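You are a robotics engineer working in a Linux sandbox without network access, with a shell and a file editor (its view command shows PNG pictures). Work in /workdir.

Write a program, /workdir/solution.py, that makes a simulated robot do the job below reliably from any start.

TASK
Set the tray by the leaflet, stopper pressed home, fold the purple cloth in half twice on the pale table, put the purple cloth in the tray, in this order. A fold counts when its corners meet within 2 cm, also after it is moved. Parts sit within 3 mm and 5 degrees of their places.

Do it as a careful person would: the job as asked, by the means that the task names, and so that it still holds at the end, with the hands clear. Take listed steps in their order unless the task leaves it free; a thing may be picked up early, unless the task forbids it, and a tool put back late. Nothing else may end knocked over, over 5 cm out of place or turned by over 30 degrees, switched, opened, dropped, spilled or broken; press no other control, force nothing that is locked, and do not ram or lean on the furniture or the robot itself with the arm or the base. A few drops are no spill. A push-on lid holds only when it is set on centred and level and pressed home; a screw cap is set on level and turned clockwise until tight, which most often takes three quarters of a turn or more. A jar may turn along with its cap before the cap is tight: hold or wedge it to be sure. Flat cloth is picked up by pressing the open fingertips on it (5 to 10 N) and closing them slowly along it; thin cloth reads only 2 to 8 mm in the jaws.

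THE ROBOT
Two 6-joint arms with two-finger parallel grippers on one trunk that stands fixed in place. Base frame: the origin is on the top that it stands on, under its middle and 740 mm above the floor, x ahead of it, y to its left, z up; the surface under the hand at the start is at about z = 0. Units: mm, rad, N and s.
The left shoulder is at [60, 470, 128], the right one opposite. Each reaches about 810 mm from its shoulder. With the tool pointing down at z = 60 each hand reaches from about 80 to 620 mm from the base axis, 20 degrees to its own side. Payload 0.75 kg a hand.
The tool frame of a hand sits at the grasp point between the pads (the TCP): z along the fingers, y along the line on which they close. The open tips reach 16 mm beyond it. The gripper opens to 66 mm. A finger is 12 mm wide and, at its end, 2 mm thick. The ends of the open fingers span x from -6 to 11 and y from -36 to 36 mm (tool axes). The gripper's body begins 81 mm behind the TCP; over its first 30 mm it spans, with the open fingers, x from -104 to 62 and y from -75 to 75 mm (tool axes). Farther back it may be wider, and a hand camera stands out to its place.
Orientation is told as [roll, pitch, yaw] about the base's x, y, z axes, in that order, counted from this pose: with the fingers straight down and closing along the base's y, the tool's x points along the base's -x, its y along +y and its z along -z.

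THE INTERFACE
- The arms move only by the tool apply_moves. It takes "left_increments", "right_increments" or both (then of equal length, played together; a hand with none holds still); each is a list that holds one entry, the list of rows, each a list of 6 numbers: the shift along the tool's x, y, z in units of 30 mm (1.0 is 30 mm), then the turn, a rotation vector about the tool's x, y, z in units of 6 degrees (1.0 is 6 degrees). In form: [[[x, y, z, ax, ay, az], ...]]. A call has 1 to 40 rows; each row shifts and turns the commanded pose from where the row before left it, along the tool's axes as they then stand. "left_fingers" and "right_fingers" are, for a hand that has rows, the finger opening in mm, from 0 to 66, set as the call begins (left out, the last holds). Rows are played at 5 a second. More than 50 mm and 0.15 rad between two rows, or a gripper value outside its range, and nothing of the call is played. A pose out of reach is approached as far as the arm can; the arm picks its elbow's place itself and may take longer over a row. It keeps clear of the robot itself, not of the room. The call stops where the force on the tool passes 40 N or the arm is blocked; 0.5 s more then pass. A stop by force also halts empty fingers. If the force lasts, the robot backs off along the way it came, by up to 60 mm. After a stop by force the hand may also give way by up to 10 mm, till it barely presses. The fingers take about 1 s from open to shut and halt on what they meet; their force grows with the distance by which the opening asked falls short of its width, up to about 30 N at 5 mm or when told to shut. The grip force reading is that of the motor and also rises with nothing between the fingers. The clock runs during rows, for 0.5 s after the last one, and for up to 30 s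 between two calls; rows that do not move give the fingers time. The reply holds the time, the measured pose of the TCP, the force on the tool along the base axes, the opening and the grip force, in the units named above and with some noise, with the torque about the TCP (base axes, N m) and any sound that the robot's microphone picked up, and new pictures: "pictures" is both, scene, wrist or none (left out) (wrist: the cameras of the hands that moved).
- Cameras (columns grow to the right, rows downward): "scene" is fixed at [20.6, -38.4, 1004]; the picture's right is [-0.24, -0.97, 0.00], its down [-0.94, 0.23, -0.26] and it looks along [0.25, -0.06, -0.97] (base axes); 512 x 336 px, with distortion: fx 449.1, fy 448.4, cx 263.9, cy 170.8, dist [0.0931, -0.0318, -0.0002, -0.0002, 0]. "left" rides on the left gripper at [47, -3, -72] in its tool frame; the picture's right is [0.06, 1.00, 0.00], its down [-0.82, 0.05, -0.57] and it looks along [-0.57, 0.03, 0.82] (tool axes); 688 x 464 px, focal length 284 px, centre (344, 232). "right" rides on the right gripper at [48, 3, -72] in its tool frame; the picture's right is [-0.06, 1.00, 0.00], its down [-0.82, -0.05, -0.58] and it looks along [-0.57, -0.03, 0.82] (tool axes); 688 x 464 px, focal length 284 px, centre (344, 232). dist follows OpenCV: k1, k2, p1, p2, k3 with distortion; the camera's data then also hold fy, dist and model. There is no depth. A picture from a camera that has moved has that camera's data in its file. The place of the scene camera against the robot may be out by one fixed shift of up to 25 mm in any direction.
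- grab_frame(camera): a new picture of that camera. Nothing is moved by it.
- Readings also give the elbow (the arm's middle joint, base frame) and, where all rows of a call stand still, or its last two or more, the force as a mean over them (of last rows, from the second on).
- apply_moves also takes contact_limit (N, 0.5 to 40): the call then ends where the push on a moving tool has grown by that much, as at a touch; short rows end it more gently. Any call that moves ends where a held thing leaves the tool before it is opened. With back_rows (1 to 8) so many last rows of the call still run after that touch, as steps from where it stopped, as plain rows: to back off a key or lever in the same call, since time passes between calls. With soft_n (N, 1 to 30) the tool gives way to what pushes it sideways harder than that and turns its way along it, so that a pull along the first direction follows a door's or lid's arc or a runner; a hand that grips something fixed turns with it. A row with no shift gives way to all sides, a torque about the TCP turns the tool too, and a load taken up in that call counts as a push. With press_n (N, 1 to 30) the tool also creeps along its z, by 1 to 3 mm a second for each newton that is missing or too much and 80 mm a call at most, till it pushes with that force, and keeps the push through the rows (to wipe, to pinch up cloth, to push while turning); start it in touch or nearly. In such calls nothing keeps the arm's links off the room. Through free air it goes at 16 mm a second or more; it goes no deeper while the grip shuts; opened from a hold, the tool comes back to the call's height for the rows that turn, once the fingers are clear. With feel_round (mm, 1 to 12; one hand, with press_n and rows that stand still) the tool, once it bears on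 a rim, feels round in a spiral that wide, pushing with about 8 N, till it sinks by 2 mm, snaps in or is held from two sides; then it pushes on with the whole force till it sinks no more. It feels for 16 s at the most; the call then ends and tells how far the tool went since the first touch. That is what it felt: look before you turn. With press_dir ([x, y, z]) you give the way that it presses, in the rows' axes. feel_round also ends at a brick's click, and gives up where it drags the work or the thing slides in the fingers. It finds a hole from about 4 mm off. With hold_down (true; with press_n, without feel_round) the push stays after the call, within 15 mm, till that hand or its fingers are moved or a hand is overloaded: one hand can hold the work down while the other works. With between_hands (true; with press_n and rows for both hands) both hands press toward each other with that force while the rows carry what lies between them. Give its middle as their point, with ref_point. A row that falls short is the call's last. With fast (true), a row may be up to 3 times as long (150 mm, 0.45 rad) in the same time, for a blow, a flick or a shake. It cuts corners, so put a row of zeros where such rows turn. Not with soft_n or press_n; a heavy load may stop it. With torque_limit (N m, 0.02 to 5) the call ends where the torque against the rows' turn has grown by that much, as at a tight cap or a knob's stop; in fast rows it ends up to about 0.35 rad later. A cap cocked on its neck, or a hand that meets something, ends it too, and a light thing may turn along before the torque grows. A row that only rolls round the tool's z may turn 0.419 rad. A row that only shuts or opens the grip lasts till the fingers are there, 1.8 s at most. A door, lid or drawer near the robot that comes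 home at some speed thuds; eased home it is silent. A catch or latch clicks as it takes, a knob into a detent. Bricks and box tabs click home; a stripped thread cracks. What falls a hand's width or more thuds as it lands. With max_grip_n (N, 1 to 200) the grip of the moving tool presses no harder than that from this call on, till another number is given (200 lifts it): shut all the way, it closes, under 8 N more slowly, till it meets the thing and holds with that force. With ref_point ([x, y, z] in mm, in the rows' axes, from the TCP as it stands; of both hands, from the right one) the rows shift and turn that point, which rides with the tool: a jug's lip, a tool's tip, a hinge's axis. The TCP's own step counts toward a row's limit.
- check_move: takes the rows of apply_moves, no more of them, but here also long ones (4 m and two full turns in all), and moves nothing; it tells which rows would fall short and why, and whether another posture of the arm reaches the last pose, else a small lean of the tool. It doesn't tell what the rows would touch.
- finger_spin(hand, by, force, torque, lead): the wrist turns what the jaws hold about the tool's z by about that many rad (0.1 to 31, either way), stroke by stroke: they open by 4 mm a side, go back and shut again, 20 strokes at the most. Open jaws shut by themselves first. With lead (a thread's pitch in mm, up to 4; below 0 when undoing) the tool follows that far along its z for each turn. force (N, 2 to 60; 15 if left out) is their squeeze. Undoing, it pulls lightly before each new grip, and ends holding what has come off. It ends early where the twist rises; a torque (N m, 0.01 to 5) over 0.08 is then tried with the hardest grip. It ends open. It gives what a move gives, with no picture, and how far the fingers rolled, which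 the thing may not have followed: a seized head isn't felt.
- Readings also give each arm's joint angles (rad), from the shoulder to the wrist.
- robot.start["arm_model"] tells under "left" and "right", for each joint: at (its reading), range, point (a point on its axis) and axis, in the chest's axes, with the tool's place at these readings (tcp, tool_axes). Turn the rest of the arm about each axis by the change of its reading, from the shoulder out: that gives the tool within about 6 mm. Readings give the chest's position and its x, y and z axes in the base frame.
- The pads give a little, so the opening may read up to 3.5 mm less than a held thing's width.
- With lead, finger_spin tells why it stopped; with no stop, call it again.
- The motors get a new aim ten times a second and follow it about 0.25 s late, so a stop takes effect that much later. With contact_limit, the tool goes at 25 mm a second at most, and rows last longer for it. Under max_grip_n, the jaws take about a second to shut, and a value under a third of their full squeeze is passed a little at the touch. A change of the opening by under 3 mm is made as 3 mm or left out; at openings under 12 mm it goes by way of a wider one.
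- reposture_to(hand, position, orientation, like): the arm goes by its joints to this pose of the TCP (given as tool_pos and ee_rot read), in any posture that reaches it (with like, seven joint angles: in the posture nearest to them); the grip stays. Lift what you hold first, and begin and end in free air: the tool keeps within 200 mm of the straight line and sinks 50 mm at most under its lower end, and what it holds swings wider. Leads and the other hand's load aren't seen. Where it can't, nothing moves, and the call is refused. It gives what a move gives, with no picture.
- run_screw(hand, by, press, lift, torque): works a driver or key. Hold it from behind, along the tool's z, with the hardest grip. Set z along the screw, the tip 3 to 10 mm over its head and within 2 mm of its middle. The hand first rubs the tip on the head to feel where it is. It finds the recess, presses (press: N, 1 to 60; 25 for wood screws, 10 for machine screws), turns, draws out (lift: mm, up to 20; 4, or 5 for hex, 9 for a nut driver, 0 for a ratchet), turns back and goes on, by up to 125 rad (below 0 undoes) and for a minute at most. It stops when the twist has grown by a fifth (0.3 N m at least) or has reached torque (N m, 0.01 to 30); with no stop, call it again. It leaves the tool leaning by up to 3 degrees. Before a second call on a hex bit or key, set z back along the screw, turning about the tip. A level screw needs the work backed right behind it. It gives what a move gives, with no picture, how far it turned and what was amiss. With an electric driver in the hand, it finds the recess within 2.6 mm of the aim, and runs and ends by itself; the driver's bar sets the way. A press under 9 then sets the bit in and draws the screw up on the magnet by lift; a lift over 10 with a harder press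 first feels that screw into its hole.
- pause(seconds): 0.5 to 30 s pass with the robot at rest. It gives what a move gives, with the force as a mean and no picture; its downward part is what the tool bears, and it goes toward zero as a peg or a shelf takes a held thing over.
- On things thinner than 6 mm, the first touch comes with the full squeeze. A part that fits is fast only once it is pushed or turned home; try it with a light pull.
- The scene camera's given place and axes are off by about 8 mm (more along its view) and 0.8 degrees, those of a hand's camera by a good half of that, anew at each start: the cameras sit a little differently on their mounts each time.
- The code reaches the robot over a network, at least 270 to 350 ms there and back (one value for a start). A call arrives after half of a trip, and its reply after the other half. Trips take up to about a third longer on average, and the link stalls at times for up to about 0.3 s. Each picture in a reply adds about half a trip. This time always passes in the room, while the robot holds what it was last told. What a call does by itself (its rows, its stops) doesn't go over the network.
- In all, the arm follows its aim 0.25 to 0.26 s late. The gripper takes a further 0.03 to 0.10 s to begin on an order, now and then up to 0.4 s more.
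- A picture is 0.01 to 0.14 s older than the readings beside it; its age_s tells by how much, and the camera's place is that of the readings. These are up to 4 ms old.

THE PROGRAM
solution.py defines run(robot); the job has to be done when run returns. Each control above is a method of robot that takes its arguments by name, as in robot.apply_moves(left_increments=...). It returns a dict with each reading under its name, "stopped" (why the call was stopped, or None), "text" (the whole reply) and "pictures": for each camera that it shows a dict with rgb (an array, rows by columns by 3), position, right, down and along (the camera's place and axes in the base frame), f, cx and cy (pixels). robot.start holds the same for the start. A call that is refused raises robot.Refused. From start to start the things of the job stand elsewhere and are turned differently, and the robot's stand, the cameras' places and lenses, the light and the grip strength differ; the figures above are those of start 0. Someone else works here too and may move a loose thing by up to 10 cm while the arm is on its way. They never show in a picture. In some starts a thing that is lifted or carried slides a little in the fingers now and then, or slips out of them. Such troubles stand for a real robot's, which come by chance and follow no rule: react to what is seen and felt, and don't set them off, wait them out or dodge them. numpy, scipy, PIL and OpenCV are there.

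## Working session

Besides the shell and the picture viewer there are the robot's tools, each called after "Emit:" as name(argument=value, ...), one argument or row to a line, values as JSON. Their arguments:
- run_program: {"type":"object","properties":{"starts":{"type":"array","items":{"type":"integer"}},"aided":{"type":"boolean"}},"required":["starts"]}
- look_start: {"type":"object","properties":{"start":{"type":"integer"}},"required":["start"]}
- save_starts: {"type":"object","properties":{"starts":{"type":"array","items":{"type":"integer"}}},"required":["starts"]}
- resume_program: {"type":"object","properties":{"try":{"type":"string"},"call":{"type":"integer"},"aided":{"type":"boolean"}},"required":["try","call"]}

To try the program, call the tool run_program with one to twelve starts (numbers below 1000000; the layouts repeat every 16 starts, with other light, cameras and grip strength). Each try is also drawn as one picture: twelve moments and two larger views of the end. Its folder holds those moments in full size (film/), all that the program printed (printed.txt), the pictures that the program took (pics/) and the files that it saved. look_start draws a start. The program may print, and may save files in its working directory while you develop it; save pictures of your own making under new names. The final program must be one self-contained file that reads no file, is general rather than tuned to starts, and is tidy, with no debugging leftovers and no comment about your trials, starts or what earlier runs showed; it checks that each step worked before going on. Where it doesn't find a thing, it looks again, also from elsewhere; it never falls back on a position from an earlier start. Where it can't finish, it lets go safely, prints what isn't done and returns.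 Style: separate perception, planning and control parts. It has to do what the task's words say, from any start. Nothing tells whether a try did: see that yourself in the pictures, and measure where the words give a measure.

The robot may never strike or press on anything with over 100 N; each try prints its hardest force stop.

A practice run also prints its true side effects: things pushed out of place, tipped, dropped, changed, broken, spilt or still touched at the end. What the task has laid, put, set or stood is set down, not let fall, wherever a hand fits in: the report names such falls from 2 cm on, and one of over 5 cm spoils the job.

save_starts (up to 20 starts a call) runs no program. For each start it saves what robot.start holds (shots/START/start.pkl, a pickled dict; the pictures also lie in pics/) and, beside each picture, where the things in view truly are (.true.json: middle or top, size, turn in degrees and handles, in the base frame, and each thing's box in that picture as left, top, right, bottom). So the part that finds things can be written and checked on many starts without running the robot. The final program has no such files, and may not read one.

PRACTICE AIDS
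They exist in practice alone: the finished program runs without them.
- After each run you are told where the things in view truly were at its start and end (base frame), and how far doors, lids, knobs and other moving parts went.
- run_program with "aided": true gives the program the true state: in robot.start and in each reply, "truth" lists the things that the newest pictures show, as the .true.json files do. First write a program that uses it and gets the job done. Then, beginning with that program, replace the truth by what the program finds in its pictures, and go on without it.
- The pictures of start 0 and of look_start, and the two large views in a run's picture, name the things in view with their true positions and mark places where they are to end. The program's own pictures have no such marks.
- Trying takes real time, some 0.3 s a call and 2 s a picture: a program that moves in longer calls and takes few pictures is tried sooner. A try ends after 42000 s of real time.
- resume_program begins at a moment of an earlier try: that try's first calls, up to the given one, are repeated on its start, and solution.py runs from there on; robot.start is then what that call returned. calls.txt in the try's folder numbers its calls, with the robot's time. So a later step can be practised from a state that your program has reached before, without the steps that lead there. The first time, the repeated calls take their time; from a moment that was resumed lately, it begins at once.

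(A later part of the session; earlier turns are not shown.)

```bash
cd /workdir && cat src/75_cloth_work.py
```

```text
# =============================================================================
# Control: the cloth
# =============================================================================

@dataclass
class Hold:
    """A hand's pinch on the cloth."""
    yaw: float          # of the hand when it pinched
    body: float         # heading from the pinch into the cloth at that time
    span: float         # the opening from which it closed

    def yaw_for(self, body):
        """The hand's yaw at which the cloth leaves the pinch toward a heading."""
        return self.yaw + wrap(body - self.body)


class ClothWork:
    """Spreads the cloth, folds it twice and lays it in the tray."""

    def __init__(self, crew):
        self.crew, self.rig, self.arms, self.room = crew, crew.rig, crew.arms, crew.room
        self.holds = {}

    @property
    def centre(self):
        return work_centre(self.room)

    # ---- looking -------------------------------------------------------------

    def overview(self, tag="top"):
        """The cloth from above, from four places over the work area."""
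        views, (x, y) = [], self.centre
        self.rise(HANDS)
        for ahead in (-70, 60):
            self.rig.move({hand: Pose(np.array([x + ahead, y + 150 * side, 245]),
                                      hand_axes(-side * np.pi / 2, 0.08)) for hand, side in SIDE.items()},
                          fingers=dict.fromkeys(HANDS, FULL_OPEN), rest=2, pictures="wrist")
            views += [self.rig.picture(hand) for hand in HANDS]
        top = TopView(views)
        [keep(v, tag) for v in views]; show_top(top, "T" + tag); say("overview", tag, top.cloth.sum() / CLOTH ** 2, cl())  #D
        return top

    def close_view(self, hand, xy, yaw, height=120):
        """The cloth round a place, from one hand."""
        pose = leaning(self.room, self.arms[hand], at(xy - 25 * along(yaw), height), hand_axes(yaw))
        self.rig.move({hand: route(self.room, self.arms[hand], pose, hand_points(FULL_OPEN))},
                      fingers={hand: FULL_OPEN}, rest=2, pictures="wrist")
        return TopView([keep(self.rig.picture(hand), "close")])

    # ---- handling ------------------------------------------------------------

    def rise(self, hands, level=110):
        low = {hand: raised(self.arms[hand], self.arms[hand].pose, level) for hand in hands
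               if self.arms[hand].pose.p[2] < level - 10}
        if low:
            self.rig.move(low)

    def touch_down(self, poses, span, force=6.0):
        """Presses open finger tips on the cloth. Returns the poses that are then commanded."""
        def lifted(heights):
            return {hand: pose.shifted(heights[hand] * UP) for hand, pose in poses.items()}

        self.rig.move({hand: route(self.room, self.arms[hand], pose, hand_points(span))
                       for hand, pose in lifted(dict.fromkeys(poses, 60)).items()},
                      fingers=dict.fromkeys(poses, span))
        self.rig.move(lifted(dict.fromkeys(poses, 25)))
        self.rig.settle(lifted(dict.fromkeys(poses, 25)), 1.0, 2)
        depths = dict.fromkeys(poses, -1.5)
        for _ in range(5):
            self.rig.move(lifted(depths), step=10, touching=True)
            lags = {hand: self.arms[hand].tips[2] - depths[hand] for hand in poses}
            light = [hand for hand in poses
                     if lags[hand] < 2 or lags[hand] < 5.5 and self.arms[hand].force[2] < force]
            if not light:
                break
            for hand in light:
                depths[hand] -= max(3.2 - lags[hand], 1.5)
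        return lifted(depths)

    def pinch(self, poses, span, force=6.0):
        """Pinches the cloth up with one hand or both. Returns the hands that hold it."""
        self.touch_down(poses, span, force)
        t0 = DEV["clock"]; down = [(self.arms[h].tips - poses[h].apply(TIPS), self.arms[h].force[2]) for h in poses]  #D
        self.rig.fingers(dict.fromkeys(poses, 0), rows=2)
        first = [self.arms[h].opening for h in poses]  #D
        for _ in range(3):
            if not self.rig.move({hand: pose.shifted(10 * UP) for hand, pose in poses.items()}, step=8,
                                 rest=4, fingers=dict.fromkeys(poses, 0), touching=True):
                break
        for hand in poses:
            self.arms[hand].rebase(None, None)
        say("pinch", list(poses), span, down, DEV["clock"] - t0, first, [self.arms[h].opening for h in poses])  #D
        return [hand for hand in poses if self.arms[hand].opening > 1.0]

    def take(self, hand, xy, body, aim, prefer=None):
        """Pinches the cloth near xy; `aim` gives the exact place from a close view and the span."""
        arm = self.arms[hand]
        for span in (40, 44, 50, 56):
            yaw = pinch_pose(self.room, arm, xy, body, prefer)[1]
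            top = self.close_view(hand, xy, yaw)
            xy = aim(top, span)
            show_top(top, "aim", [xy], box=(max(0, int(xy[0]) - 90), max(0, int(xy[0]) - 90) + 180, int(xy[1]) - 90, int(xy[1]) + 90))  #D
            pose, yaw = pinch_pose(self.room, arm, xy, body, yaw)
            if self.pinch({hand: pose}, span):
                self.holds[hand] = Hold(yaw, body, span)
                return
        raise Setback("the cloth cannot be pinched up")

    def take_tip(self, hand, tip, body, prefer=None):
        """Pinches a corner across the line that halves it."""
        self.take(hand, tip + 25 * along(body), body,
                  lambda top, span: top.pinch_spot(top.tip(-along(body), tip), body, span), prefer)

    def carry(self, paths, bodies, step=20, rest=1):
        """Moves the pinches through points; the cloth is to leave them toward the given headings."""
        poses = {}
        for hand, points in paths.items():
            axes = hand_axes(self.holds[hand].yaw_for(bodies[hand]))
            poses[hand] = [leaning(self.room, self.arms[hand], point, axes) for point in points]
        self.move_holding(poses, step, rest)

    def move_holding(self, paths, step=20, rest=1):
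        self.rig.move(paths, step=step, rest=rest)
        if any(self.arms[hand].opening < 1.0 for hand in paths):
            raise Setback("the cloth has slipped out of the fingers")

    def release(self, hands, press=True):
        """Lets go. With the tips on the table, opening them smooths the pinch out again."""
        if press:
            self.rig.move({hand: tips_at(at(self.arms[hand].tips, 0.0), self.arms[hand].pose.R)
                           for hand in hands}, step=8, touching=True)
        self.rig.fingers({hand: self.holds.pop(hand).span for hand in hands}, rows=2)
        self.rig.move({hand: raised(self.arms[hand], backed_off(self.arms[hand].pose, 70), 0)
                       for hand in hands}, step=20)

    # ---- spreading -----------------------------------------------------------

    def stretch_out(self, hand):
        """Lifts the cloth by one pinch and lays it out in a line toward that hand's side."""
        side, (x, y), tips = SIDE[hand], self.centre, self.arms[hand].tips
        body = {hand: -side * np.pi / 2}
        start, end = np.array([x - 30, y - side * 110]), np.array([x - 30, y + side * 300])
        self.carry({hand: [at(tips, 120), at((x - 30, y), 420)]}, body, 30, 4)
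        self.carry({hand: laying_path(start, end, 375, 50)}, body, 25)
        return end - side * np.array([0, 380])

    def find_diagonal(self, top):
        """Hand over hand, until one hand holds a corner and the opposite one lies free."""
        hand = "left" if top.middle[1] > self.centre[1] - 40 else "right"
        tip = top.tip((0, SIDE[hand]))
        body = top.inward(tip, 60)
        for _ in range(5):
            self.crew.park(OTHER[hand])
            self.take_tip(hand, tip, body)
            if OTHER[hand] in self.holds:
                self.release([OTHER[hand]], False)
            guess, grip = self.stretch_out(hand), self.arms[hand].tips
            top = self.close_view(OTHER[hand], guess + (0, SIDE[hand] * 90), SIDE[hand] * np.pi / 2, 200)
            tip = top.tip((0, -SIDE[hand]))
            body, length = top.inward(tip, 60), dist(tip, grip[:2]) + 0.5 * grip[2]
            show_top(top, "Tline", [tip]); say("line", hand, length, cl())  #D
            if length > 368:
                return hand, tip, top
            self.release([hand], False)
            hand = OTHER[hand]
        raise Setback("no corner of the cloth can be found")

    def find_side(self, hand, tip, top):
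        """From a corner in one hand and its opposite on the table, gets the next corner in the other."""
        other, side, (x, y) = OTHER[hand], SIDE[hand], self.centre
        diagonal = unit(self.arms[hand].tips[:2] - tip)
        offsets = top.outline - tip
        ring = offsets[np.abs(np.linalg.norm(offsets, axis=1) - 58) < 1.5]
        hem = max(ring, key=lambda offset: angle_between(offset, diagonal))
        body = heading(hem) + np.pi / 2 * np.sign(wrap(heading(diagonal) - heading(hem)))
        self.take(other, tip + hem, body, lambda top, span: top.pinch_spot(tip + hem, body, span, 7), 0.0)
        half = dist(self.arms[hand].tips, self.arms[other].tips) / 2
        bodies = {hand: -side * 1.9, other: body}
        self.lay_with_both(half, 200, 115, x + 130, 25, bodies)
        self.release([other], False)
        top = self.close_view(other, np.array([x - 70, y]), side * 0.6, 200)
        tip = top.tip((-1, 0))
        show_top(top, "Tpair", [tip]); say("pair", cl())  #D
        self.take_tip(other, tip, top.inward(tip, 60))

    def lay_with_both(self, half, length, start, end, height, bodies):
        """Lifts the cloth between both hands and lays it along x, from `start` to `end`."""
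        x, y = self.centre
        paths = {hand: [at((x, y + side * half), length + 60)] for hand, side in SIDE.items()}
        gap = dist(self.arms["left"].tips, self.arms["right"].tips)
        if gap < 2 * half - 10:
            for hand in HANDS:
                paths[hand].insert(0, at(self.arms[hand].tips, 100))
        self.carry(paths, bodies, 25, 4)
        say("hung", cl())  #D
        self.carry({hand: laying_path(np.array([start, y + side * half]), np.array([end, y + side * half]),
                                      length, height) for hand, side in SIDE.items()}, bodies)

    def lay_flat(self, way, half=122):
        """Lays the cloth down by two neighbouring corners, moving ahead (way = 1) or back (-1)."""
        x = self.centre[0]
        foot = self.room.leaflet.foot
        start, end = (120, min(435, foot - 45)) if way > 0 else (min(x + 215, foot - 15), x - 127)
        bodies = {hand: -side * (np.pi / 2 + way * np.pi / 4) for hand, side in SIDE.items()}
        self.lay_with_both(half, 245, start, end, 8, bodies)
        self.release(HANDS)

    def lay_again(self, top, way):
        """Takes the two corners on one side of the cloth and lays it down again by them."""
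        for hand, side in SIDE.items():
            tip = top.tip((way, side))
            self.take_tip(hand, tip, -side * (np.pi / 2 + way * np.pi / 4))
        self.lay_flat(way, min(dist(self.arms["left"].tips, self.arms["right"].tips) / 2 + 8, 126))

    # ---- folding -------------------------------------------------------------

    def drape(self, top, sheet, axis, way, span):
        """Folds a flat sheet in half: lifts it by both ends of its middle line and lays it down.

        The line runs along the sheet's first or second axis; the fold is to face the heading `way`.
        """
        line, length = along(sheet.yaw + axis * np.pi / 2), sheet.size[1 - axis] / 2 - 15
        ends = sorted((top.edge(sheet.centre, sign * line) - sign * 10 * line for sign in (1, -1)),
                      key=lambda end: -end @ (np.sin(way), np.cos(way)))
        ends = dict(zip(HANDS, ends))
        poses = fold_poses(self.room, self.arms, ends)
        show_top(top, "Tends", list(ends.values()))  #D
        for hand, pose in poses.items():
            self.crew.travel(hand, pose.shifted((0, SIDE[hand] * 110, 90)), opening=span)
        self.rig.move({hand: pose.shifted(60 * UP) for hand, pose in poses.items()})
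        empty = list(HANDS)
        for opening in (span, span + 4, span + 8, span + 12):
            for hand in self.pinch({hand: poses[hand] for hand in empty}, opening):
                self.holds[hand] = Hold(0.0, 0.0, opening)
                empty.remove(hand)
            if not empty:
                break
        else:
            raise Setback("the cloth cannot be pinched up")
        middle = np.mean(list(ends.values()), axis=0)
        path = [at(middle, 50), at(middle, length + 45)] + laying_path(
            self.centre - 95 * along(way), self.centre + 100 * along(way), length, 8)
        if not axis == 0:
            path[2:] = laying_path(self.centre - 45 * along(way), self.centre + 135 * along(way), length, 8)
        paths = {hand: [leaning(self.room, self.arms[hand], point + at(ends[hand] - middle, 0), pose.R)
                        for point in path] for hand, pose in poses.items()}
        self.move_holding({hand: path[:3] for hand, path in paths.items()}, 20, 5)
        say("hung", cl()); scene(self.rig, "hung")  #D
        self.move_holding({hand: path[3:] for hand, path in paths.items()}, 15)
        say("laid", cl())  #D
        self.release(HANDS)
        self.rig.move({hand: raised(self.arms[hand], self.arms[hand].pose.shifted((0, SIDE[hand] * 100, 0)), 130)
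                       for hand in HANDS})

    def move_off(self, part):
        """Lifts the heap off a part, or just away if the part is unknown, and lowers it elsewhere."""
        room, heap = self.room, self.room.cloth
        if not len(heap.base):
            raise Setback("the cloth cannot be seen")
        near = heap.base.mean(0) if part is None else part.centre[:2]
        spots = heap.base[(heap.distance(at_level(heap.base, 28)) < 2)
                          & (room.clearance(at_level(heap.base, 30)) > 28)]
        xy = min(spots if len(spots) else heap.base, key=lambda spot: dist(spot, near))
        hand = "left" if xy[1] > -10 else "right"
        self.crew.park(OTHER[hand])
        line = heading(near - xy)
        for span in (40, 50):
            pose, yaw = pinch_pose(room, self.arms[hand], xy, line)
            if self.pinch({hand: pose}, span):
                break
        else:
            raise Setback("the cloth cannot be pinched up")
        self.holds[hand] = Hold(yaw, line, span)
        places, gaps = room.free_spots((250, 400), (-140, 80), cloth=False)
        gaps = np.minimum(gaps, np.linalg.norm(places - near, axis=1) - 30)
        place = places[np.argmax(np.minimum(gaps, 130) + 0.15 * places[:, 0])]
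        self.carry({hand: [at(xy, 160), at(xy, 340), at(place, 370)]}, {hand: line}, 20, 3)
        self.carry({hand: [at(place, 200), at(place, 55)]}, {hand: line})
        self.release([hand], False)
```

```bash
cd /workdir && cat src/45_cloth_planning.py && cat dev/x4.py dev/x1.py dev/c3.py
```

```text
# =============================================================================
# Planning: the cloth
# =============================================================================

CLOTH = 290.0       # the cloth's side


def work_centre(room):
    """The middle of the free stretch of table on which the cloth is spread."""
    border = Slab((CLOTH, CLOTH, 0), np.zeros(2), 0.0)
    border = np.array([border.point(u, v) for u, v in lattice(*[np.linspace(-0.5, 0.5, 7) * CLOTH] * 2)])
    centres = lattice([min(275.0, room.leaflet.foot - 195)], np.arange(-140.0, 80.0, 5.0))
    points = at_level(centres[:, None] + border, 5)
    gaps = np.minimum(room.tray.distance(points), room.board.distance(points) + 10).min(1)
    return centres[np.argmax(np.minimum(gaps, 45) - 0.1 * np.abs(centres[:, 1]))]


def leaning(room, arm, point, axes):
    """The tool pose with the tips at a point, swung from `axes` no more than reach and room ask."""
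    best, best_gap, bearing = None, -np.inf, arm.bearing(point)
    for lean in np.arange(0.0, 1.5, 0.05):
        for toward in (bearing, bearing + np.pi, heading(-point), 0.0)[:4 if 0 < lean < 0.7 else 1]:
            pose = tips_at(point, turn(lean * at(along(toward - np.pi / 2), 0)) @ axes)
            if arm.margin(pose) > 0.11:
                gap = room.clearance(pose.apply(HAND_BODY)).min()
                if gap > 20:
                    return pose
                if gap > best_gap + 2:
                    best, best_gap = pose, gap
    if best_gap < 3:
        raise Setback(f"the {arm.name} hand cannot reach {np.round(point)}")
    return best


def pinch_pose(room, arm, xy, line, prefer=None):
    """The pose for a pinch at xy with the tool's x along a line, of the two ways round the better.

    Returns it with its yaw.
    """
    prefer = arm.bearing(xy) if prefer is None else prefer
    nearest = prefer + wrap(line - prefer, np.pi)
    for yaw in (nearest, nearest - np.pi * np.sign(nearest - arm.bearing(xy))):
        for lean in np.arange(0.0, 0.9, 0.05):
            pose = tips_at(at(xy, 0), hand_axes(yaw, lean, yaw + np.pi * (np.cos(yaw - arm.bearing(xy)) < 0)))
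            if (min(arm.margin(pose), arm.margin(pose.shifted(70 * UP))) > 0.1
                    and room.clearance(pose.apply(HAND_BODY)).min() > 10):
                return pose, yaw
    raise Setback(f"the {arm.name} hand cannot pinch at {np.round(xy)}")


def laying_path(start, end, length, height):
    """Points for laying down what hangs `length` below the tips, from `start` to `end`.

    The hem is brushed along the table first, so that it trails and does not curl under.
    """
    way = end - start
    brush = min(1 - (length - 45 - height + 12) / np.linalg.norm(way), 0.5)
    shares = [0, brush] + list(np.linspace(brush, 1, 6)[1:])
    heights = [length + 8, length - 45] + list(np.linspace(length - 45, height, 6)[1:])
    return [at(start, length + 30)] + [at(start + share * way, z) for share, z in zip(shares, heights)]


def fold_poses(room, arms, ends):
    """Poses for pinching both ends of a fold line. Hands that are close together lean apart."""
    poses = {}
    for hand, xy in ends.items():
        inward = heading(ends[OTHER[hand]] - xy)
        if dist(*ends.values()) > 200:
            poses[hand] = pinch_pose(room, arms[hand], xy, inward, 0.0)[0]
        else:
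            twist = wrap(inward + np.pi - arms[hand].bearing(xy - (45, 0)))
            yaw = inward + np.pi - twist + np.clip(twist, -2.85, 2.85)
            poses[hand] = tips_at(at(xy, 0), hand_axes(yaw, 0.25, yaw + np.pi))
    return poses


SIGNS, INSET, SPAN, LOW = (-1, -1), 20, 66, False
def carry(crew, cw):
    top, r = measure(cw, "a", (147, 147)); room, arm = cw.room, cw.arms["right"]
    out = r.point(*SIGNS) - r.centre; tip = top.tip(out); body = heading(-out); xy = tip + INSET * along(body)
    crew.park("left"); tray = room.tray; goal_body = tray.yaw - np.pi / 4
    prefer = body + wrap(arm.bearing(xy) - wrap(goal_body - body) / 2 - body)
    pose, yaw = pinch_pose(room, arm, xy, body, prefer)
    cw.pinch({"right": pose}, SPAN); cw.holds["right"] = Hold(yaw, body, 30); keep(cw.rig.look("right"), "held"); say("up", cl())
    cw.carry({"right": [at(xy + 60 * along(body), 110), at(xy + 90 * along(body), 235)]}, {"right": body}, 20, 5); say("hung", cl())
    z = at(xy + 90 * along(body), 130) - np.array([200, 240, 200.]); crew.look("left", Pose(np.array([200, 240, 200.]), hand_axes(heading(z), 0.7)))
    c = tray.point(-45, 0); start, end = c + 108 * along(goal_body), c - 95 * along(goal_body)
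    cw.carry({"right": [at(start, 240)]}, {"right": goal_body}, 20, 6); say("over", cl()); scene(cw.rig, "over")
    cw.carry({"right": [at(start, 200), at(start + .3 * (end - start), 150), at(end, 16)]}, {"right": goal_body}, 15); say("laid", cl())
    cw.rig.fingers({"right": 32}); cw.rig.move({"right": backed_off(arm.pose, 90)}, step=15); say("open", cl())
    for sw in (0, 1.2): crew.look("right", leaning(room, arm, at(c - 40 * along(sw), 150), hand_axes(sw)), opening=66)
    say("end", cl(), DEV["truth"]["purple cloth"])
def run(robot): state(robot, {774: ("033_start14", carry)})
def state(robot, runs):
    c = robot.start["clock"]; key = min(runs, key=lambda k: abs(k - c)); run, job = runs[key]
    robot = Spy(robot); crew = resumed_crew(robot, run); job(crew, ClothWork(crew))
def measure(cw, tag, size):
    top = cw.overview(tag); r = top.rectangle(size); say("sheet", r.centre, np.array(r.size[:2]), np.degrees(r.yaw), r.support, *top.gaps(r)); return top, r
def prepare(cw, top, sheet, axis, way, span, inset=10):
    line = along(sheet.yaw + axis * np.pi / 2)
    ends = dict(zip(HANDS, sorted((top.edge(sheet.centre, s * line) - s * inset * line for s in (1, -1)), key=lambda e: -e @ (np.sin(way), np.cos(way)))))
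    poses = fold_poses(cw.room, cw.arms, ends)
    for hand, pose in poses.items(): cw.crew.travel(hand, pose.shifted((0, SIDE[hand] * 110, 90)), opening=span)
    cw.rig.move({hand: pose.shifted(60 * UP) for hand, pose in poses.items()})
    return ends, poses
def measure(cw, tag, size):
    top = cw.overview(tag); r = top.rectangle(size); say("sheet", r.centre, np.array(r.size[:2]), np.degrees(r.yaw), r.support, *top.gaps(r)); return top, r
def cloth_job(cw):
    top = cw.overview("start")
    cw.find_side(*cw.find_diagonal(top)); cw.lay_flat(-1)
    top, r = measure(cw, "lay1", (288, 290))
    cw.drape(top, r, 0, np.pi / 2 * (1 if cw.centre[1] > -25 else -1), 44)
    top, r = measure(cw, "fold1", (288, 147))
    cw.drape(top, r, 1, 0.0, 50)
    top, r = measure(cw, "fold2", (147, 147))
def run(robot):
    robot = Spy(robot); crew = Crew(robot); views = crew.calibrate(); crew.map_room(views)
    work, cw = TrayWork(crew, views), ClothWork(crew)
    work.set_tray(cw.move_off); say("TRAY SET", cw.centre); pickle.dump(room_state(crew), open("room.pkl", "wb"))
    crew.park(*HANDS); crew.room.cloth = None
    cloth_job(cw); work.confirm()
```

```bash
cd /workdir && cat src/30_cloth_seeing.py src/60_control.py src/65_crew.py
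```

```text
# =============================================================================
# Perception: the cloth
# =============================================================================

def grown(mask, radius):
    return ndimage.distance_transform_edt(~mask) <= radius if mask.any() else mask


def largest_patch(mask):
    labels, count = ndimage.label(mask)
    if not count:
        return mask
    return ndimage.binary_fill_holes(labels == np.argmax(np.bincount(labels.ravel())[1:]) + 1)


def cloth_pixels(view):
    """Masks of the purple cloth with its white stripes, and of bare wood."""
    red, blue, light = view.tints
    clear = view.clear
    purple = ndimage.binary_opening((blue > 0.24) & (red > -0.12) & (light > 45) & clear,
                                    iterations=2)
    cloth = grown(purple, 12) & (blue > 0.0) & (red > -0.15) & clear
    cloth = ndimage.binary_propagation(purple, mask=ndimage.binary_opening(cloth))
    return cloth, clear & ~cloth & (blue < -0.04) & (red > 0.04) & (light > 50)


def shirt_pixels(view):
    red, blue, light = view.tints
    yellow = ndimage.binary_opening((blue < -0.45) & (red < -0.55 * blue) & (light > 30), iterations=3)
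    return grown(yellow, 8)


class Heap:
    """The space that a heap of cloth may take up: a mound over the footprint that the views show."""

    STEP = 8.0

    def __init__(self, views, masks, area, height, smoothing):
        xs, ys = np.arange(*area[:2], self.STEP), np.arange(*area[2:], self.STEP)
        spots = lattice(xs, ys)
        base = (vote(views, masks, at_level(spots, 3.0)) > 0.65).reshape(len(xs), len(ys))
        base = largest_patch(~grown(~grown(largest_patch(base), smoothing), smoothing))
        tops = np.minimum(10 + 1.3 * self.STEP * ndimage.distance_transform_edt(base), height) * base
        self.base = spots[base.ravel()]
        self.tree = cKDTree(np.concatenate([at_level(spots[tops.ravel() > z], z)
                                            for z in np.arange(3.0, height, self.STEP)]))

    def distance(self, points):
        return np.minimum(self.tree.query(points, distance_upper_bound=150)[0], 150) - self.STEP / 2


class TopView:
    """The cloth's outline on the table at one pixel per mm, carved from several views."""

    CORNER, SIZE = np.array([0.0, -520.0]), (600, 940)

    def __init__(self, views, level=1.5):
        grid = np.stack([*np.meshgrid(*map(np.arange, self.SIZE), indexing="ij")], -1) + self.CORNER
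        grid = np.concatenate([grid, np.full(self.SIZE + (1,), level)], -1)
        cloth, bare = np.zeros(self.SIZE, np.float32), np.zeros(self.SIZE, np.float32)
        self.rgb, sharpest = np.zeros(self.SIZE + (3,), np.uint8), np.zeros(self.SIZE)
        for view in views:
            pixels = view.project(grid).astype(np.float32)
            masks = np.dstack([*cloth_pixels(view), view.clear]).astype(np.float32)
            masks = cv2.remap(masks, pixels, None, cv2.INTER_LINEAR)
            weight = (view.camera.p[2] / np.sum((grid - view.camera.p) ** 2, -1) * 300) ** 2
            cloth += weight * masks[..., 0]
            bare += weight * masks[..., 1]
            better = weight * (masks[..., 2] > 0.99) > sharpest
            self.rgb[better] = cv2.remap(view.rgb, pixels, None, cv2.INTER_LINEAR)[better]
            sharpest[better] = weight[better]
        self.bare = bare > 0.6 * cloth + 1e-3
        self.cloth = largest_patch(ndimage.binary_opening((cloth > 0.01) & ~self.bare))
        self.depth = (ndimage.distance_transform_edt(self.cloth)
                      - ndimage.distance_transform_edt(~self.cloth))
        contours = cv2.findContours(self.cloth.astype(np.uint8), cv2.RETR_EXTERNAL,
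                                    cv2.CHAIN_APPROX_NONE)[0]
        if not contours:
            raise Setback("the cloth cannot be seen")
        self.outline = max(contours, key=len)[:, 0, ::-1] + self.CORNER

    def sample(self, image, points):
        return ndimage.map_coordinates(image, (np.asarray(points, float) - self.CORNER).T, order=1)

    @property
    def middle(self):
        return np.argwhere(self.cloth).mean(0) + self.CORNER

    def tip(self, direction, near=None, radius=45):
        """The outline's farthest point in a direction, if need be of those near a place."""
        points = self.outline
        if near is not None:
            points = points[np.linalg.norm(points - near, axis=1) < radius]
        if not len(points):
            raise Setback("the cloth is not where it should be")
        reach = points @ unit(direction)
        return points[reach > reach.max() - 1.0].mean(0)

    def inward(self, point, radius=40):
        """The heading from a point of the outline into the cloth."""
        spots = np.argwhere(self.cloth) + self.CORNER - point
        return heading(spots[np.linalg.norm(spots, axis=1) < radius].mean(0))

    def edge(self, start, direction):
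        """The last point of the cloth on a line from `start`."""
        line = start + np.arange(0, 260, 0.5)[:, None] * unit(direction)
        inside = np.flatnonzero(self.sample(self.depth, line) > 0.5)
        if not len(inside):
            raise Setback("the cloth is not where it should be")
        return line[inside[-1]]

    def pinch_spot(self, target, yaw, span, margin=5.0):
        """The place nearest to `target` where both open finger tips bear on cloth."""
        offsets = lattice(np.arange(-70, 71), np.arange(-70, 71))
        spots = target + offsets[np.argsort(np.linalg.norm(offsets, axis=1))]
        for aside in (-1, 0, 1):
            foot = aside * (span / 2 + 1) * along(yaw + np.pi / 2)
            spots = spots[self.sample(self.depth, spots + foot) >= margin]
        if not len(spots):
            raise Setback("there is no place to pinch the cloth")
        return spots[0]

    def rectangle(self, size):
        """The rectangle of about a given size that runs along the most of the outline."""
        points = self.outline[::3]

        def score(rows, width):
            local = np.einsum("nmi,nji->nmj", points - rows[:, None, :2],
                              along(rows[:, 2:3] + np.array([0, np.pi / 2])))
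            beyond = (np.abs(local) - rows[:, None, 3:] / 2).max(-1)
            return (np.exp(-(beyond / width) ** 2) - ramp(beyond, width, 4 * width)).mean(1)

        shifts = np.arange(-30, 31, 10)
        rows = lattice(*(c + shifts for c in self.middle), np.radians(np.arange(-45, 45, 5)), size[:1], size[1:])
        best = rows[np.argmax(score(rows, 10))]
        for width in (8, 4):
            best, support = climb(lambda rows: score(rows, width), best, [3, 3, 0.02, 4, 4], 4)
        return Slab((*best[3:], 0), best[:2], best[2], support)

    def gaps(self, sheet):
        """How far the cloth stays behind each corner of a rectangle, and strays from each side."""
        signs = np.array([(1, 1), (-1, 1), (-1, -1), (1, -1)])
        corners = np.array([sheet.point(*(sign * sheet.size[:2] / 2)) for sign in signs])
        sides = np.linspace(corners, np.roll(corners, -1, 0), 21)[3:-3]
        return (-self.sample(self.depth, corners),
                np.abs(self.sample(self.depth, sides.reshape(-1, 2))).reshape(-1, 4).max(0))


# =============================================================================
# Control: the two arms
# =============================================================================

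class Arm:
    """One arm: its calibration, its latest readings and the pose it is commanded to."""

    def __init__(self, name, start):
        self.name = name
        self.chain = Chain(start["arm_model"][name], np.array(start["chest position"]))
        self.offsets = np.zeros(6)
        self.read(start)
        picture = start["pictures"][name]
        axes = Rotation.from_matrix(np.c_[picture["right"], picture["down"], picture["along"]])
        self.nominal_mount = self.pose.inverse() @ Pose(np.array(picture["position"], float),
                                                        axes.as_matrix())
        self.mount = self.nominal_mount
        self.drag = np.zeros(6)
        self.command = self.command_for(self.q, self.drag)
        self.goal = self.pose

    def read(self, reply):
        axes = Rotation.from_euler("xyz", reply[self.name + "_ee_rot"]).as_matrix() @ TOOL_DOWN
        q = self.chain.inverse(Pose(np.array(reply[self.name + "_tool_pos"], float), axes))
        told = np.array(reply[self.name + "_joint angles"])[Chain.JOINTS]
        self.q = q if q is not None and np.abs(q - told).max() < 0.02 else told
        self.opening = reply[self.name + "_opening"]
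        self.grip = reply[self.name + "_finger_force"]
        self.force = np.array(reply.get(self.name + "_mean force",
                                        reply[self.name + "_wrist_force"]))

    @property
    def pose(self):
        return self.chain.forward(self.q + self.offsets)

    @property
    def tips(self):
        return self.pose.apply(TIPS)

    def joints_for(self, pose):
        q = self.chain.inverse(pose)
        return None if q is None else q - self.offsets

    def margin(self, pose):
        """How far a pose is from the arm's limits and from swinging the elbow back, in rad."""
        q = self.joints_for(pose)
        if q is None:
            return -1.0
        elbow = self.chain.links(q)[2][2] - self.chain.shoulder
        outside = elbow[1] * np.sign(self.chain.shoulder[1])
        return min(self.chain.margin(q), (70 - outside) / 300, (elbow[0] + 170) / 300)

    def bearing(self, point):
        """The heading from the shoulder to a point."""
        return heading(np.asarray(point)[:2] - self.chain.shoulder[:2])

    def lag(self, q):
        """How far the joints trail their command: by the arm's weight, and by friction."""
        _, axes, points = self.chain.links(q)
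        outward = np.cross(axes[1], UP)
        upper, fore = (points[2] - points[1]) @ outward, (points[4] - points[2]) @ outward
        load = (2.2 * upper + 1.3 * fore) / 1000
        return (np.array([0, -22 * load, -0.02 * fore, 0, 0, 0]) / 1000,
                np.array([2.3, 8.7 + 11 * abs(load), 7.5, 2.5, 3.3, 3.5]) / 1000)

    def command_for(self, q, drag):
        sag, friction = self.lag(q)
        return q + sag + drag * friction

    def commands_for(self, poses):
        """Joint commands along a path, each leading by the friction that it has to overcome."""
        commands, drag, last = [], self.drag.copy(), self.q.copy()
        for pose in poses:
            q = self.joints_for(pose)
            if q is None or self.chain.margin(q) < 0.0 or self.margin(pose) < -0.05:
                raise Setback(f"the {self.name} hand cannot reach {np.round(pose.p)}")
            moves = np.abs(q - last) > 0.0007
            drag[moves], last[moves] = np.sign(q - last)[moves], q[moves]
            commands.append(self.command_for(q, drag))
        return commands

    def rows_for(self, commands):
        rows, last = [], self.chain.forward(self.command)
        for command in commands:
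            pose = self.chain.forward(command)
            step = last.inverse() @ pose
            rows.append([*map(float, step.p / 30), *map(float, turn_vector(step.R) / np.radians(6))])
            last = pose
        return rows

    def rebase(self, before, played):
        """After a free move, works out from the readings where in its dead band each joint is."""
        if played:
            change = played[-1] - played[max(len(played) - 3, 0)] if len(played) > 2 else 0 * before
            moved = self.q - before
            sliding = (np.abs(moved) > 0.0015) & (change * moved >= 0)
            sag, friction = self.lag(self.q)
            lag = (played[-1] - self.q - sag) / friction
            self.drag = np.where(sliding, np.sign(moved), np.clip(lag, -1, 1))
        else:
            self.drag = np.zeros(6)
        self.command = self.command_for(self.q, self.drag)

    def view(self, picture):
        centre = np.array([picture["cx"], picture["cy"]]) - 0.5
        return View(self.name, picture["rgb"], picture["f"], centre, self.pose @ self.mount,
                    self.pose, self.q, self.opening)

    def corrected(self, view):
        """An earlier view with its poses by the present calibration."""
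        tool = self.chain.forward(view.q + self.offsets)
        return replace(view, tool=tool, camera=tool @ self.mount)


class Rig:
    """Moves the arms along paths of true tool poses and takes their pictures."""

    MAX_ROWS = 40

    def __init__(self, robot):
        self.robot = robot
        self.arms = {hand: Arm(hand, robot.start) for hand in HANDS}
        self.reply = robot.start
        self.sounds = []

    def _sample(self, paths, step):
        """Cuts the hands' paths into rows that are played together."""
        poses = {hand: [] for hand in paths}
        last = {hand: self.arms[hand].pose for hand in paths}
        for k in range(max(map(len, paths.values()))):
            goals = {hand: path[min(k, len(path) - 1)] for hand, path in paths.items()}
            count = int(np.ceil(max(
                max(dist(last[hand].p, goal.p) / step,
                    between(self.arms[hand], last[hand], goal, 1)[1] / 0.125, 0.1)
                for hand, goal in goals.items())))
            for hand, goal in goals.items():
                poses[hand] += [between(self.arms[hand], last[hand], goal, (i + 1) / count)[0]
                                for i in range(count)]
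            last = goals
        return poses

    def _within_row_limits(self, commands):
        """Splits the rows that the allowance for friction has made too long."""
        result = {hand: [self.arms[hand].command] for hand in commands}
        for row in zip(*commands.values()):
            parts = 1
            for hand, command in zip(commands, row):
                chain = self.arms[hand].chain
                step = chain.forward(result[hand][-1]).inverse() @ chain.forward(command)
                size = max(np.linalg.norm(step.p) / 48, np.linalg.norm(turn_vector(step.R)) / 0.145)
                parts = max(parts, int(np.ceil(size)))
            for hand, command in zip(commands, row):
                result[hand] += list(np.linspace(result[hand][-1], command, parts + 1)[1:])
        return {hand: list_[1:] for hand, list_ in result.items()}

    def _send(self, rows, fingers=None, **options):
        for hand in rows:
            options[hand + "_increments"] = [rows[hand]]
            if fingers and hand in fingers:
                options[hand + "_fingers"] = float(fingers[hand])
        self.reply = self.robot.apply_moves(**options)
        for arm in self.arms.values():
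            arm.read(self.reply)
        self.sounds += [line for line in self.reply["text"].splitlines() if "heard" in line]
        return self.reply["stopped"] or ("out of reach" if "out of reach" in self.reply["text"]
                                         else None)

    def move(self, paths, step=35.0, rest=1, touching=False, fingers=None, **options):
        """Plays a path (a pose or a list of poses) per hand.

        A move that is meant to touch returns why it stopped, if it did; any other must not stop.
        """
        paths = {hand: path if isinstance(path, list) else [path] for hand, path in paths.items()}
        commands = {hand: self.arms[hand].commands_for(poses)
                    for hand, poses in self._sample(paths, step).items()}
        commands = {hand: list_ + list_[-1:] * rest
                    for hand, list_ in self._within_row_limits(commands).items()}
        for first in range(0, len(next(iter(commands.values()))), self.MAX_ROWS):
            part = {hand: list_[first:first + self.MAX_ROWS] for hand, list_ in commands.items()}
            before = {hand: self.arms[hand].q for hand in part}
            stop = self._send({hand: self.arms[hand].rows_for(part[hand]) for hand in part},
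                              fingers, **options)
            for hand in part:
                arm = self.arms[hand]
                arm.goal, arm.command = paths[hand][-1], part[hand][-1]
                if stop or not touching:
                    arm.rebase(before[hand], None if stop else part[hand][:len(part[hand]) - rest])
            if stop and not touching:
                raise Setback(f"a move was cut short: {stop}")
            if stop:
                return stop
        return None

    def settle(self, goals, tolerance=0.8, tries=4):
        """Nudges the hands until they are where they should be."""
        for _ in range(tries):
            off = {hand: goal for hand, goal in goals.items()
                   if dist(self.arms[hand].pose.p, goal.p) > tolerance}
            if not off:
                return
            self.move(off)

    def fingers(self, openings, rows=3, **options):
        return self._send({hand: [[0.0] * 6] * rows for hand in openings}, openings, **options)

    def press(self, hand, force, rows=15):
        """Pushes along the fingers with a force, for a few seconds."""
        self._send({hand: [[0.0] * 6] * rows}, press_n=force)
        self.arms[hand].rebase(None, None)

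    def picture(self, hand):
        """The view that came with the last reply."""
        return self.arms[hand].view(self.reply["pictures"][hand])

    def look(self, hand):
        return self.arms[hand].view(self.robot.grab_frame(camera=hand)["pictures"][hand])


# =============================================================================
# Control: looking round and travelling
# =============================================================================

# Survey poses of the left hand: x, y, z, yaw, lean and its heading. The right hand mirrors them.
SURVEY = [(340, 170, 190, -0.3, 0.45, -0.4), (240, 150, 250, -0.7, 0.25, -0.7),
          (170, 190, 240, 0.1, 0.0, 0.0), (300, 265, 240, -0.3, 0.3, -0.2),
          (290, 350, 230, -1.5, 0.0, 0.0), (400, 330, 190, -1.0, 0.3, -1.4),
          (340, 290, 240, 0.5, 0.15, -2.2), (330, 370, 220, 1.4, 0.0, 0.0),
          (320, 170, 160, 0.4, 0.45, -0.1)]
SECOND_SURVEY = [(330, 160, 175, -0.9, 0.4, -0.2), (280, 180, 200, 0.5, 0.35, -0.2),
                 (210, 150, 220, -1.3, 0.15, -1.0), (290, 230, 220, -0.9, 0.3, -0.6),
                 (380, 340, 200, -0.2, 0.1, -0.8), (360, 240, 180, -0.6, 0.4, -0.5)]


class Crew:
    """Both arms together with what they know of the room."""

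    def __init__(self, robot):
        self.rig = Rig(robot)
        self.arms = self.rig.arms
        self.room = None

    def look_round(self, poses):
        views = []
        for x, y, z, yaw, lean, toward in poses:
            self.rig.move({hand: Pose(np.array([x, side * y - 30.0, z]),
                                      hand_axes(side * yaw, lean, side * toward))
                           for hand, side in SIDE.items()},
                          fingers=dict.fromkeys(HANDS, FULL_OPEN), pictures="wrist")
            views += [self.rig.picture(hand) for hand in HANDS]
            [keep(v, "survey") for v in views[-2:]]  #D
        return views

    def calibrate(self):
        """Finds the true poses of hands and cameras, and the leaflet. Returns the views taken."""
        views = []
        for poses in (SURVEY, SECOND_SURVEY):
            views += self.look_round(poses)
            fit = Calibration(views, {hand: arm.chain for hand, arm in self.arms.items()},
                              {hand: arm.nominal_mount for hand, arm in self.arms.items()})
            good = fit.solve()
            leaflet = None if fit.points is None else Leaflet.through(fit.points)
            say("cal", good, leaflet, len(fit.points), fit.doubt[:, 3:5].max(0) * 1000)  #D
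            if good and leaflet:
                break
        if not leaflet:
            raise Unfinished("the leaflet cannot be seen")
        for hand, arm in self.arms.items():
            arm.offsets, arm.mount = fit.result(hand)
        save_cal(self.rig, "cal.pkl")  #D
        self.room = Room(leaflet)
        return [self.arms[view.hand].corrected(view) for view in views]

    def map_room(self, views):
        """Notes the tray, the board and the two heaps of cloth."""
        room = self.room
        room.tray, rings = find_tray(views)
        room.parts.update(rings)
        room.board = find_board(views)
        room.shirt = Heap(views, [shirt_pixels(view) for view in views], (40, 640, 180, 760), 125, 9)
        self.map_cloth(views)

    def map_cloth(self, views):
        self.room.cloth = Heap(views, [cloth_pixels(view)[0] for view in views], TABLE_AREA, 80, 2)

    def survey(self, thorough=False):
        """Looks at the whole table again."""
        self.park(*HANDS)
        views = self.look_round(SURVEY + SECOND_SURVEY * thorough)
        self.map_room(views)
        return views

    def travel(self, hand, goal, held=None, opening=None, but=(), **options):
        """Takes a hand to a pose by a clear route."""
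        arm = self.arms[hand]
        points = hand_points(max(arm.opening, opening or 0))
        if held:
            points, but = np.concatenate([points, held.surface()]), [held.shape, *but]
        self.rig.move({hand: route(self.room, arm, goal, points, but)}, step=35 if held else 45,
                      fingers=None if opening is None else {hand: opening}, **options)

    def park(self, *hands):
        """Takes hands out of the way, each to its own side."""
        for hand in hands:
            goal = Pose(np.array([310.0, SIDE[hand] * 430, 215]), hand_axes(-0.3 * SIDE[hand]))
            if dist(self.arms[hand].pose.p, goal.p) > 20:
                self.travel(hand, goal)

    def look(self, hand, pose, **options):
        self.travel(hand, pose, pictures="wrist", rest=2, **options)
        keep(self.rig.picture(hand), "look")  #D
        return self.rig.picture(hand)

    def inspect(self, hand, pose, **options):
        """Pictures of the spot at a pose's finger tips: from both sides, then from behind it."""
        arm, points = self.arms[hand], hand_points(FULL_OPEN)
        stands = [Pose(pose.apply((-20, aside, -75)), pose.R) for aside in (45, -45)]
        stands = [stand for stand in stands if arm.margin(stand) > 0.05
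                  and self.room.clearance(stand.apply(points)).min() > 8]
        return [self.look(hand, stand, **options) for stand in stands + [backed_off(pose, 60)]]

    def press_down(self, hand, pose, lag, deepest=9.0):
        """Lowers a hand to a pose and on until it trails by `lag`. Returns its height over the pose."""
        arm, depth = self.arms[hand], lag + 0.5
        while True:
            stop = self.rig.move({hand: pose.shifted(-depth * UP)}, step=4, touching=True)
            height = arm.pose.p[2] - pose.p[2]
            if stop or height + depth > lag or depth >= deepest:
                return height
            depth = min(lag + 1.5 - height, deepest)

    def put_everything_down(self):
        """Lowers whatever the hands hold until it bears, lets go and draws back."""
        holding = [hand for hand, arm in self.arms.items() if arm.grip > 8 and arm.opening > 0.8]
        for hand in holding:
            arm = self.arms[hand]
            while arm.tips[2] > 6:
                goal = raised(arm, arm.pose.shifted(-min(arm.tips[2] - 3, 12) * UP), 0)
                if arm.margin(goal) < 0.02 or self.rig.move({hand: goal}, step=6, touching=True):
                    break
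                if arm.pose.p[2] - goal.p[2] > 4:
                    break
            self.rig.fingers({hand: min(arm.opening + 25, FULL_OPEN)})
        for hand, arm in self.arms.items():
            if arm.tips[2] < 100:
                self.rig.move({hand: raised(arm, backed_off(arm.pose, 25), 110)}, step=15)
```

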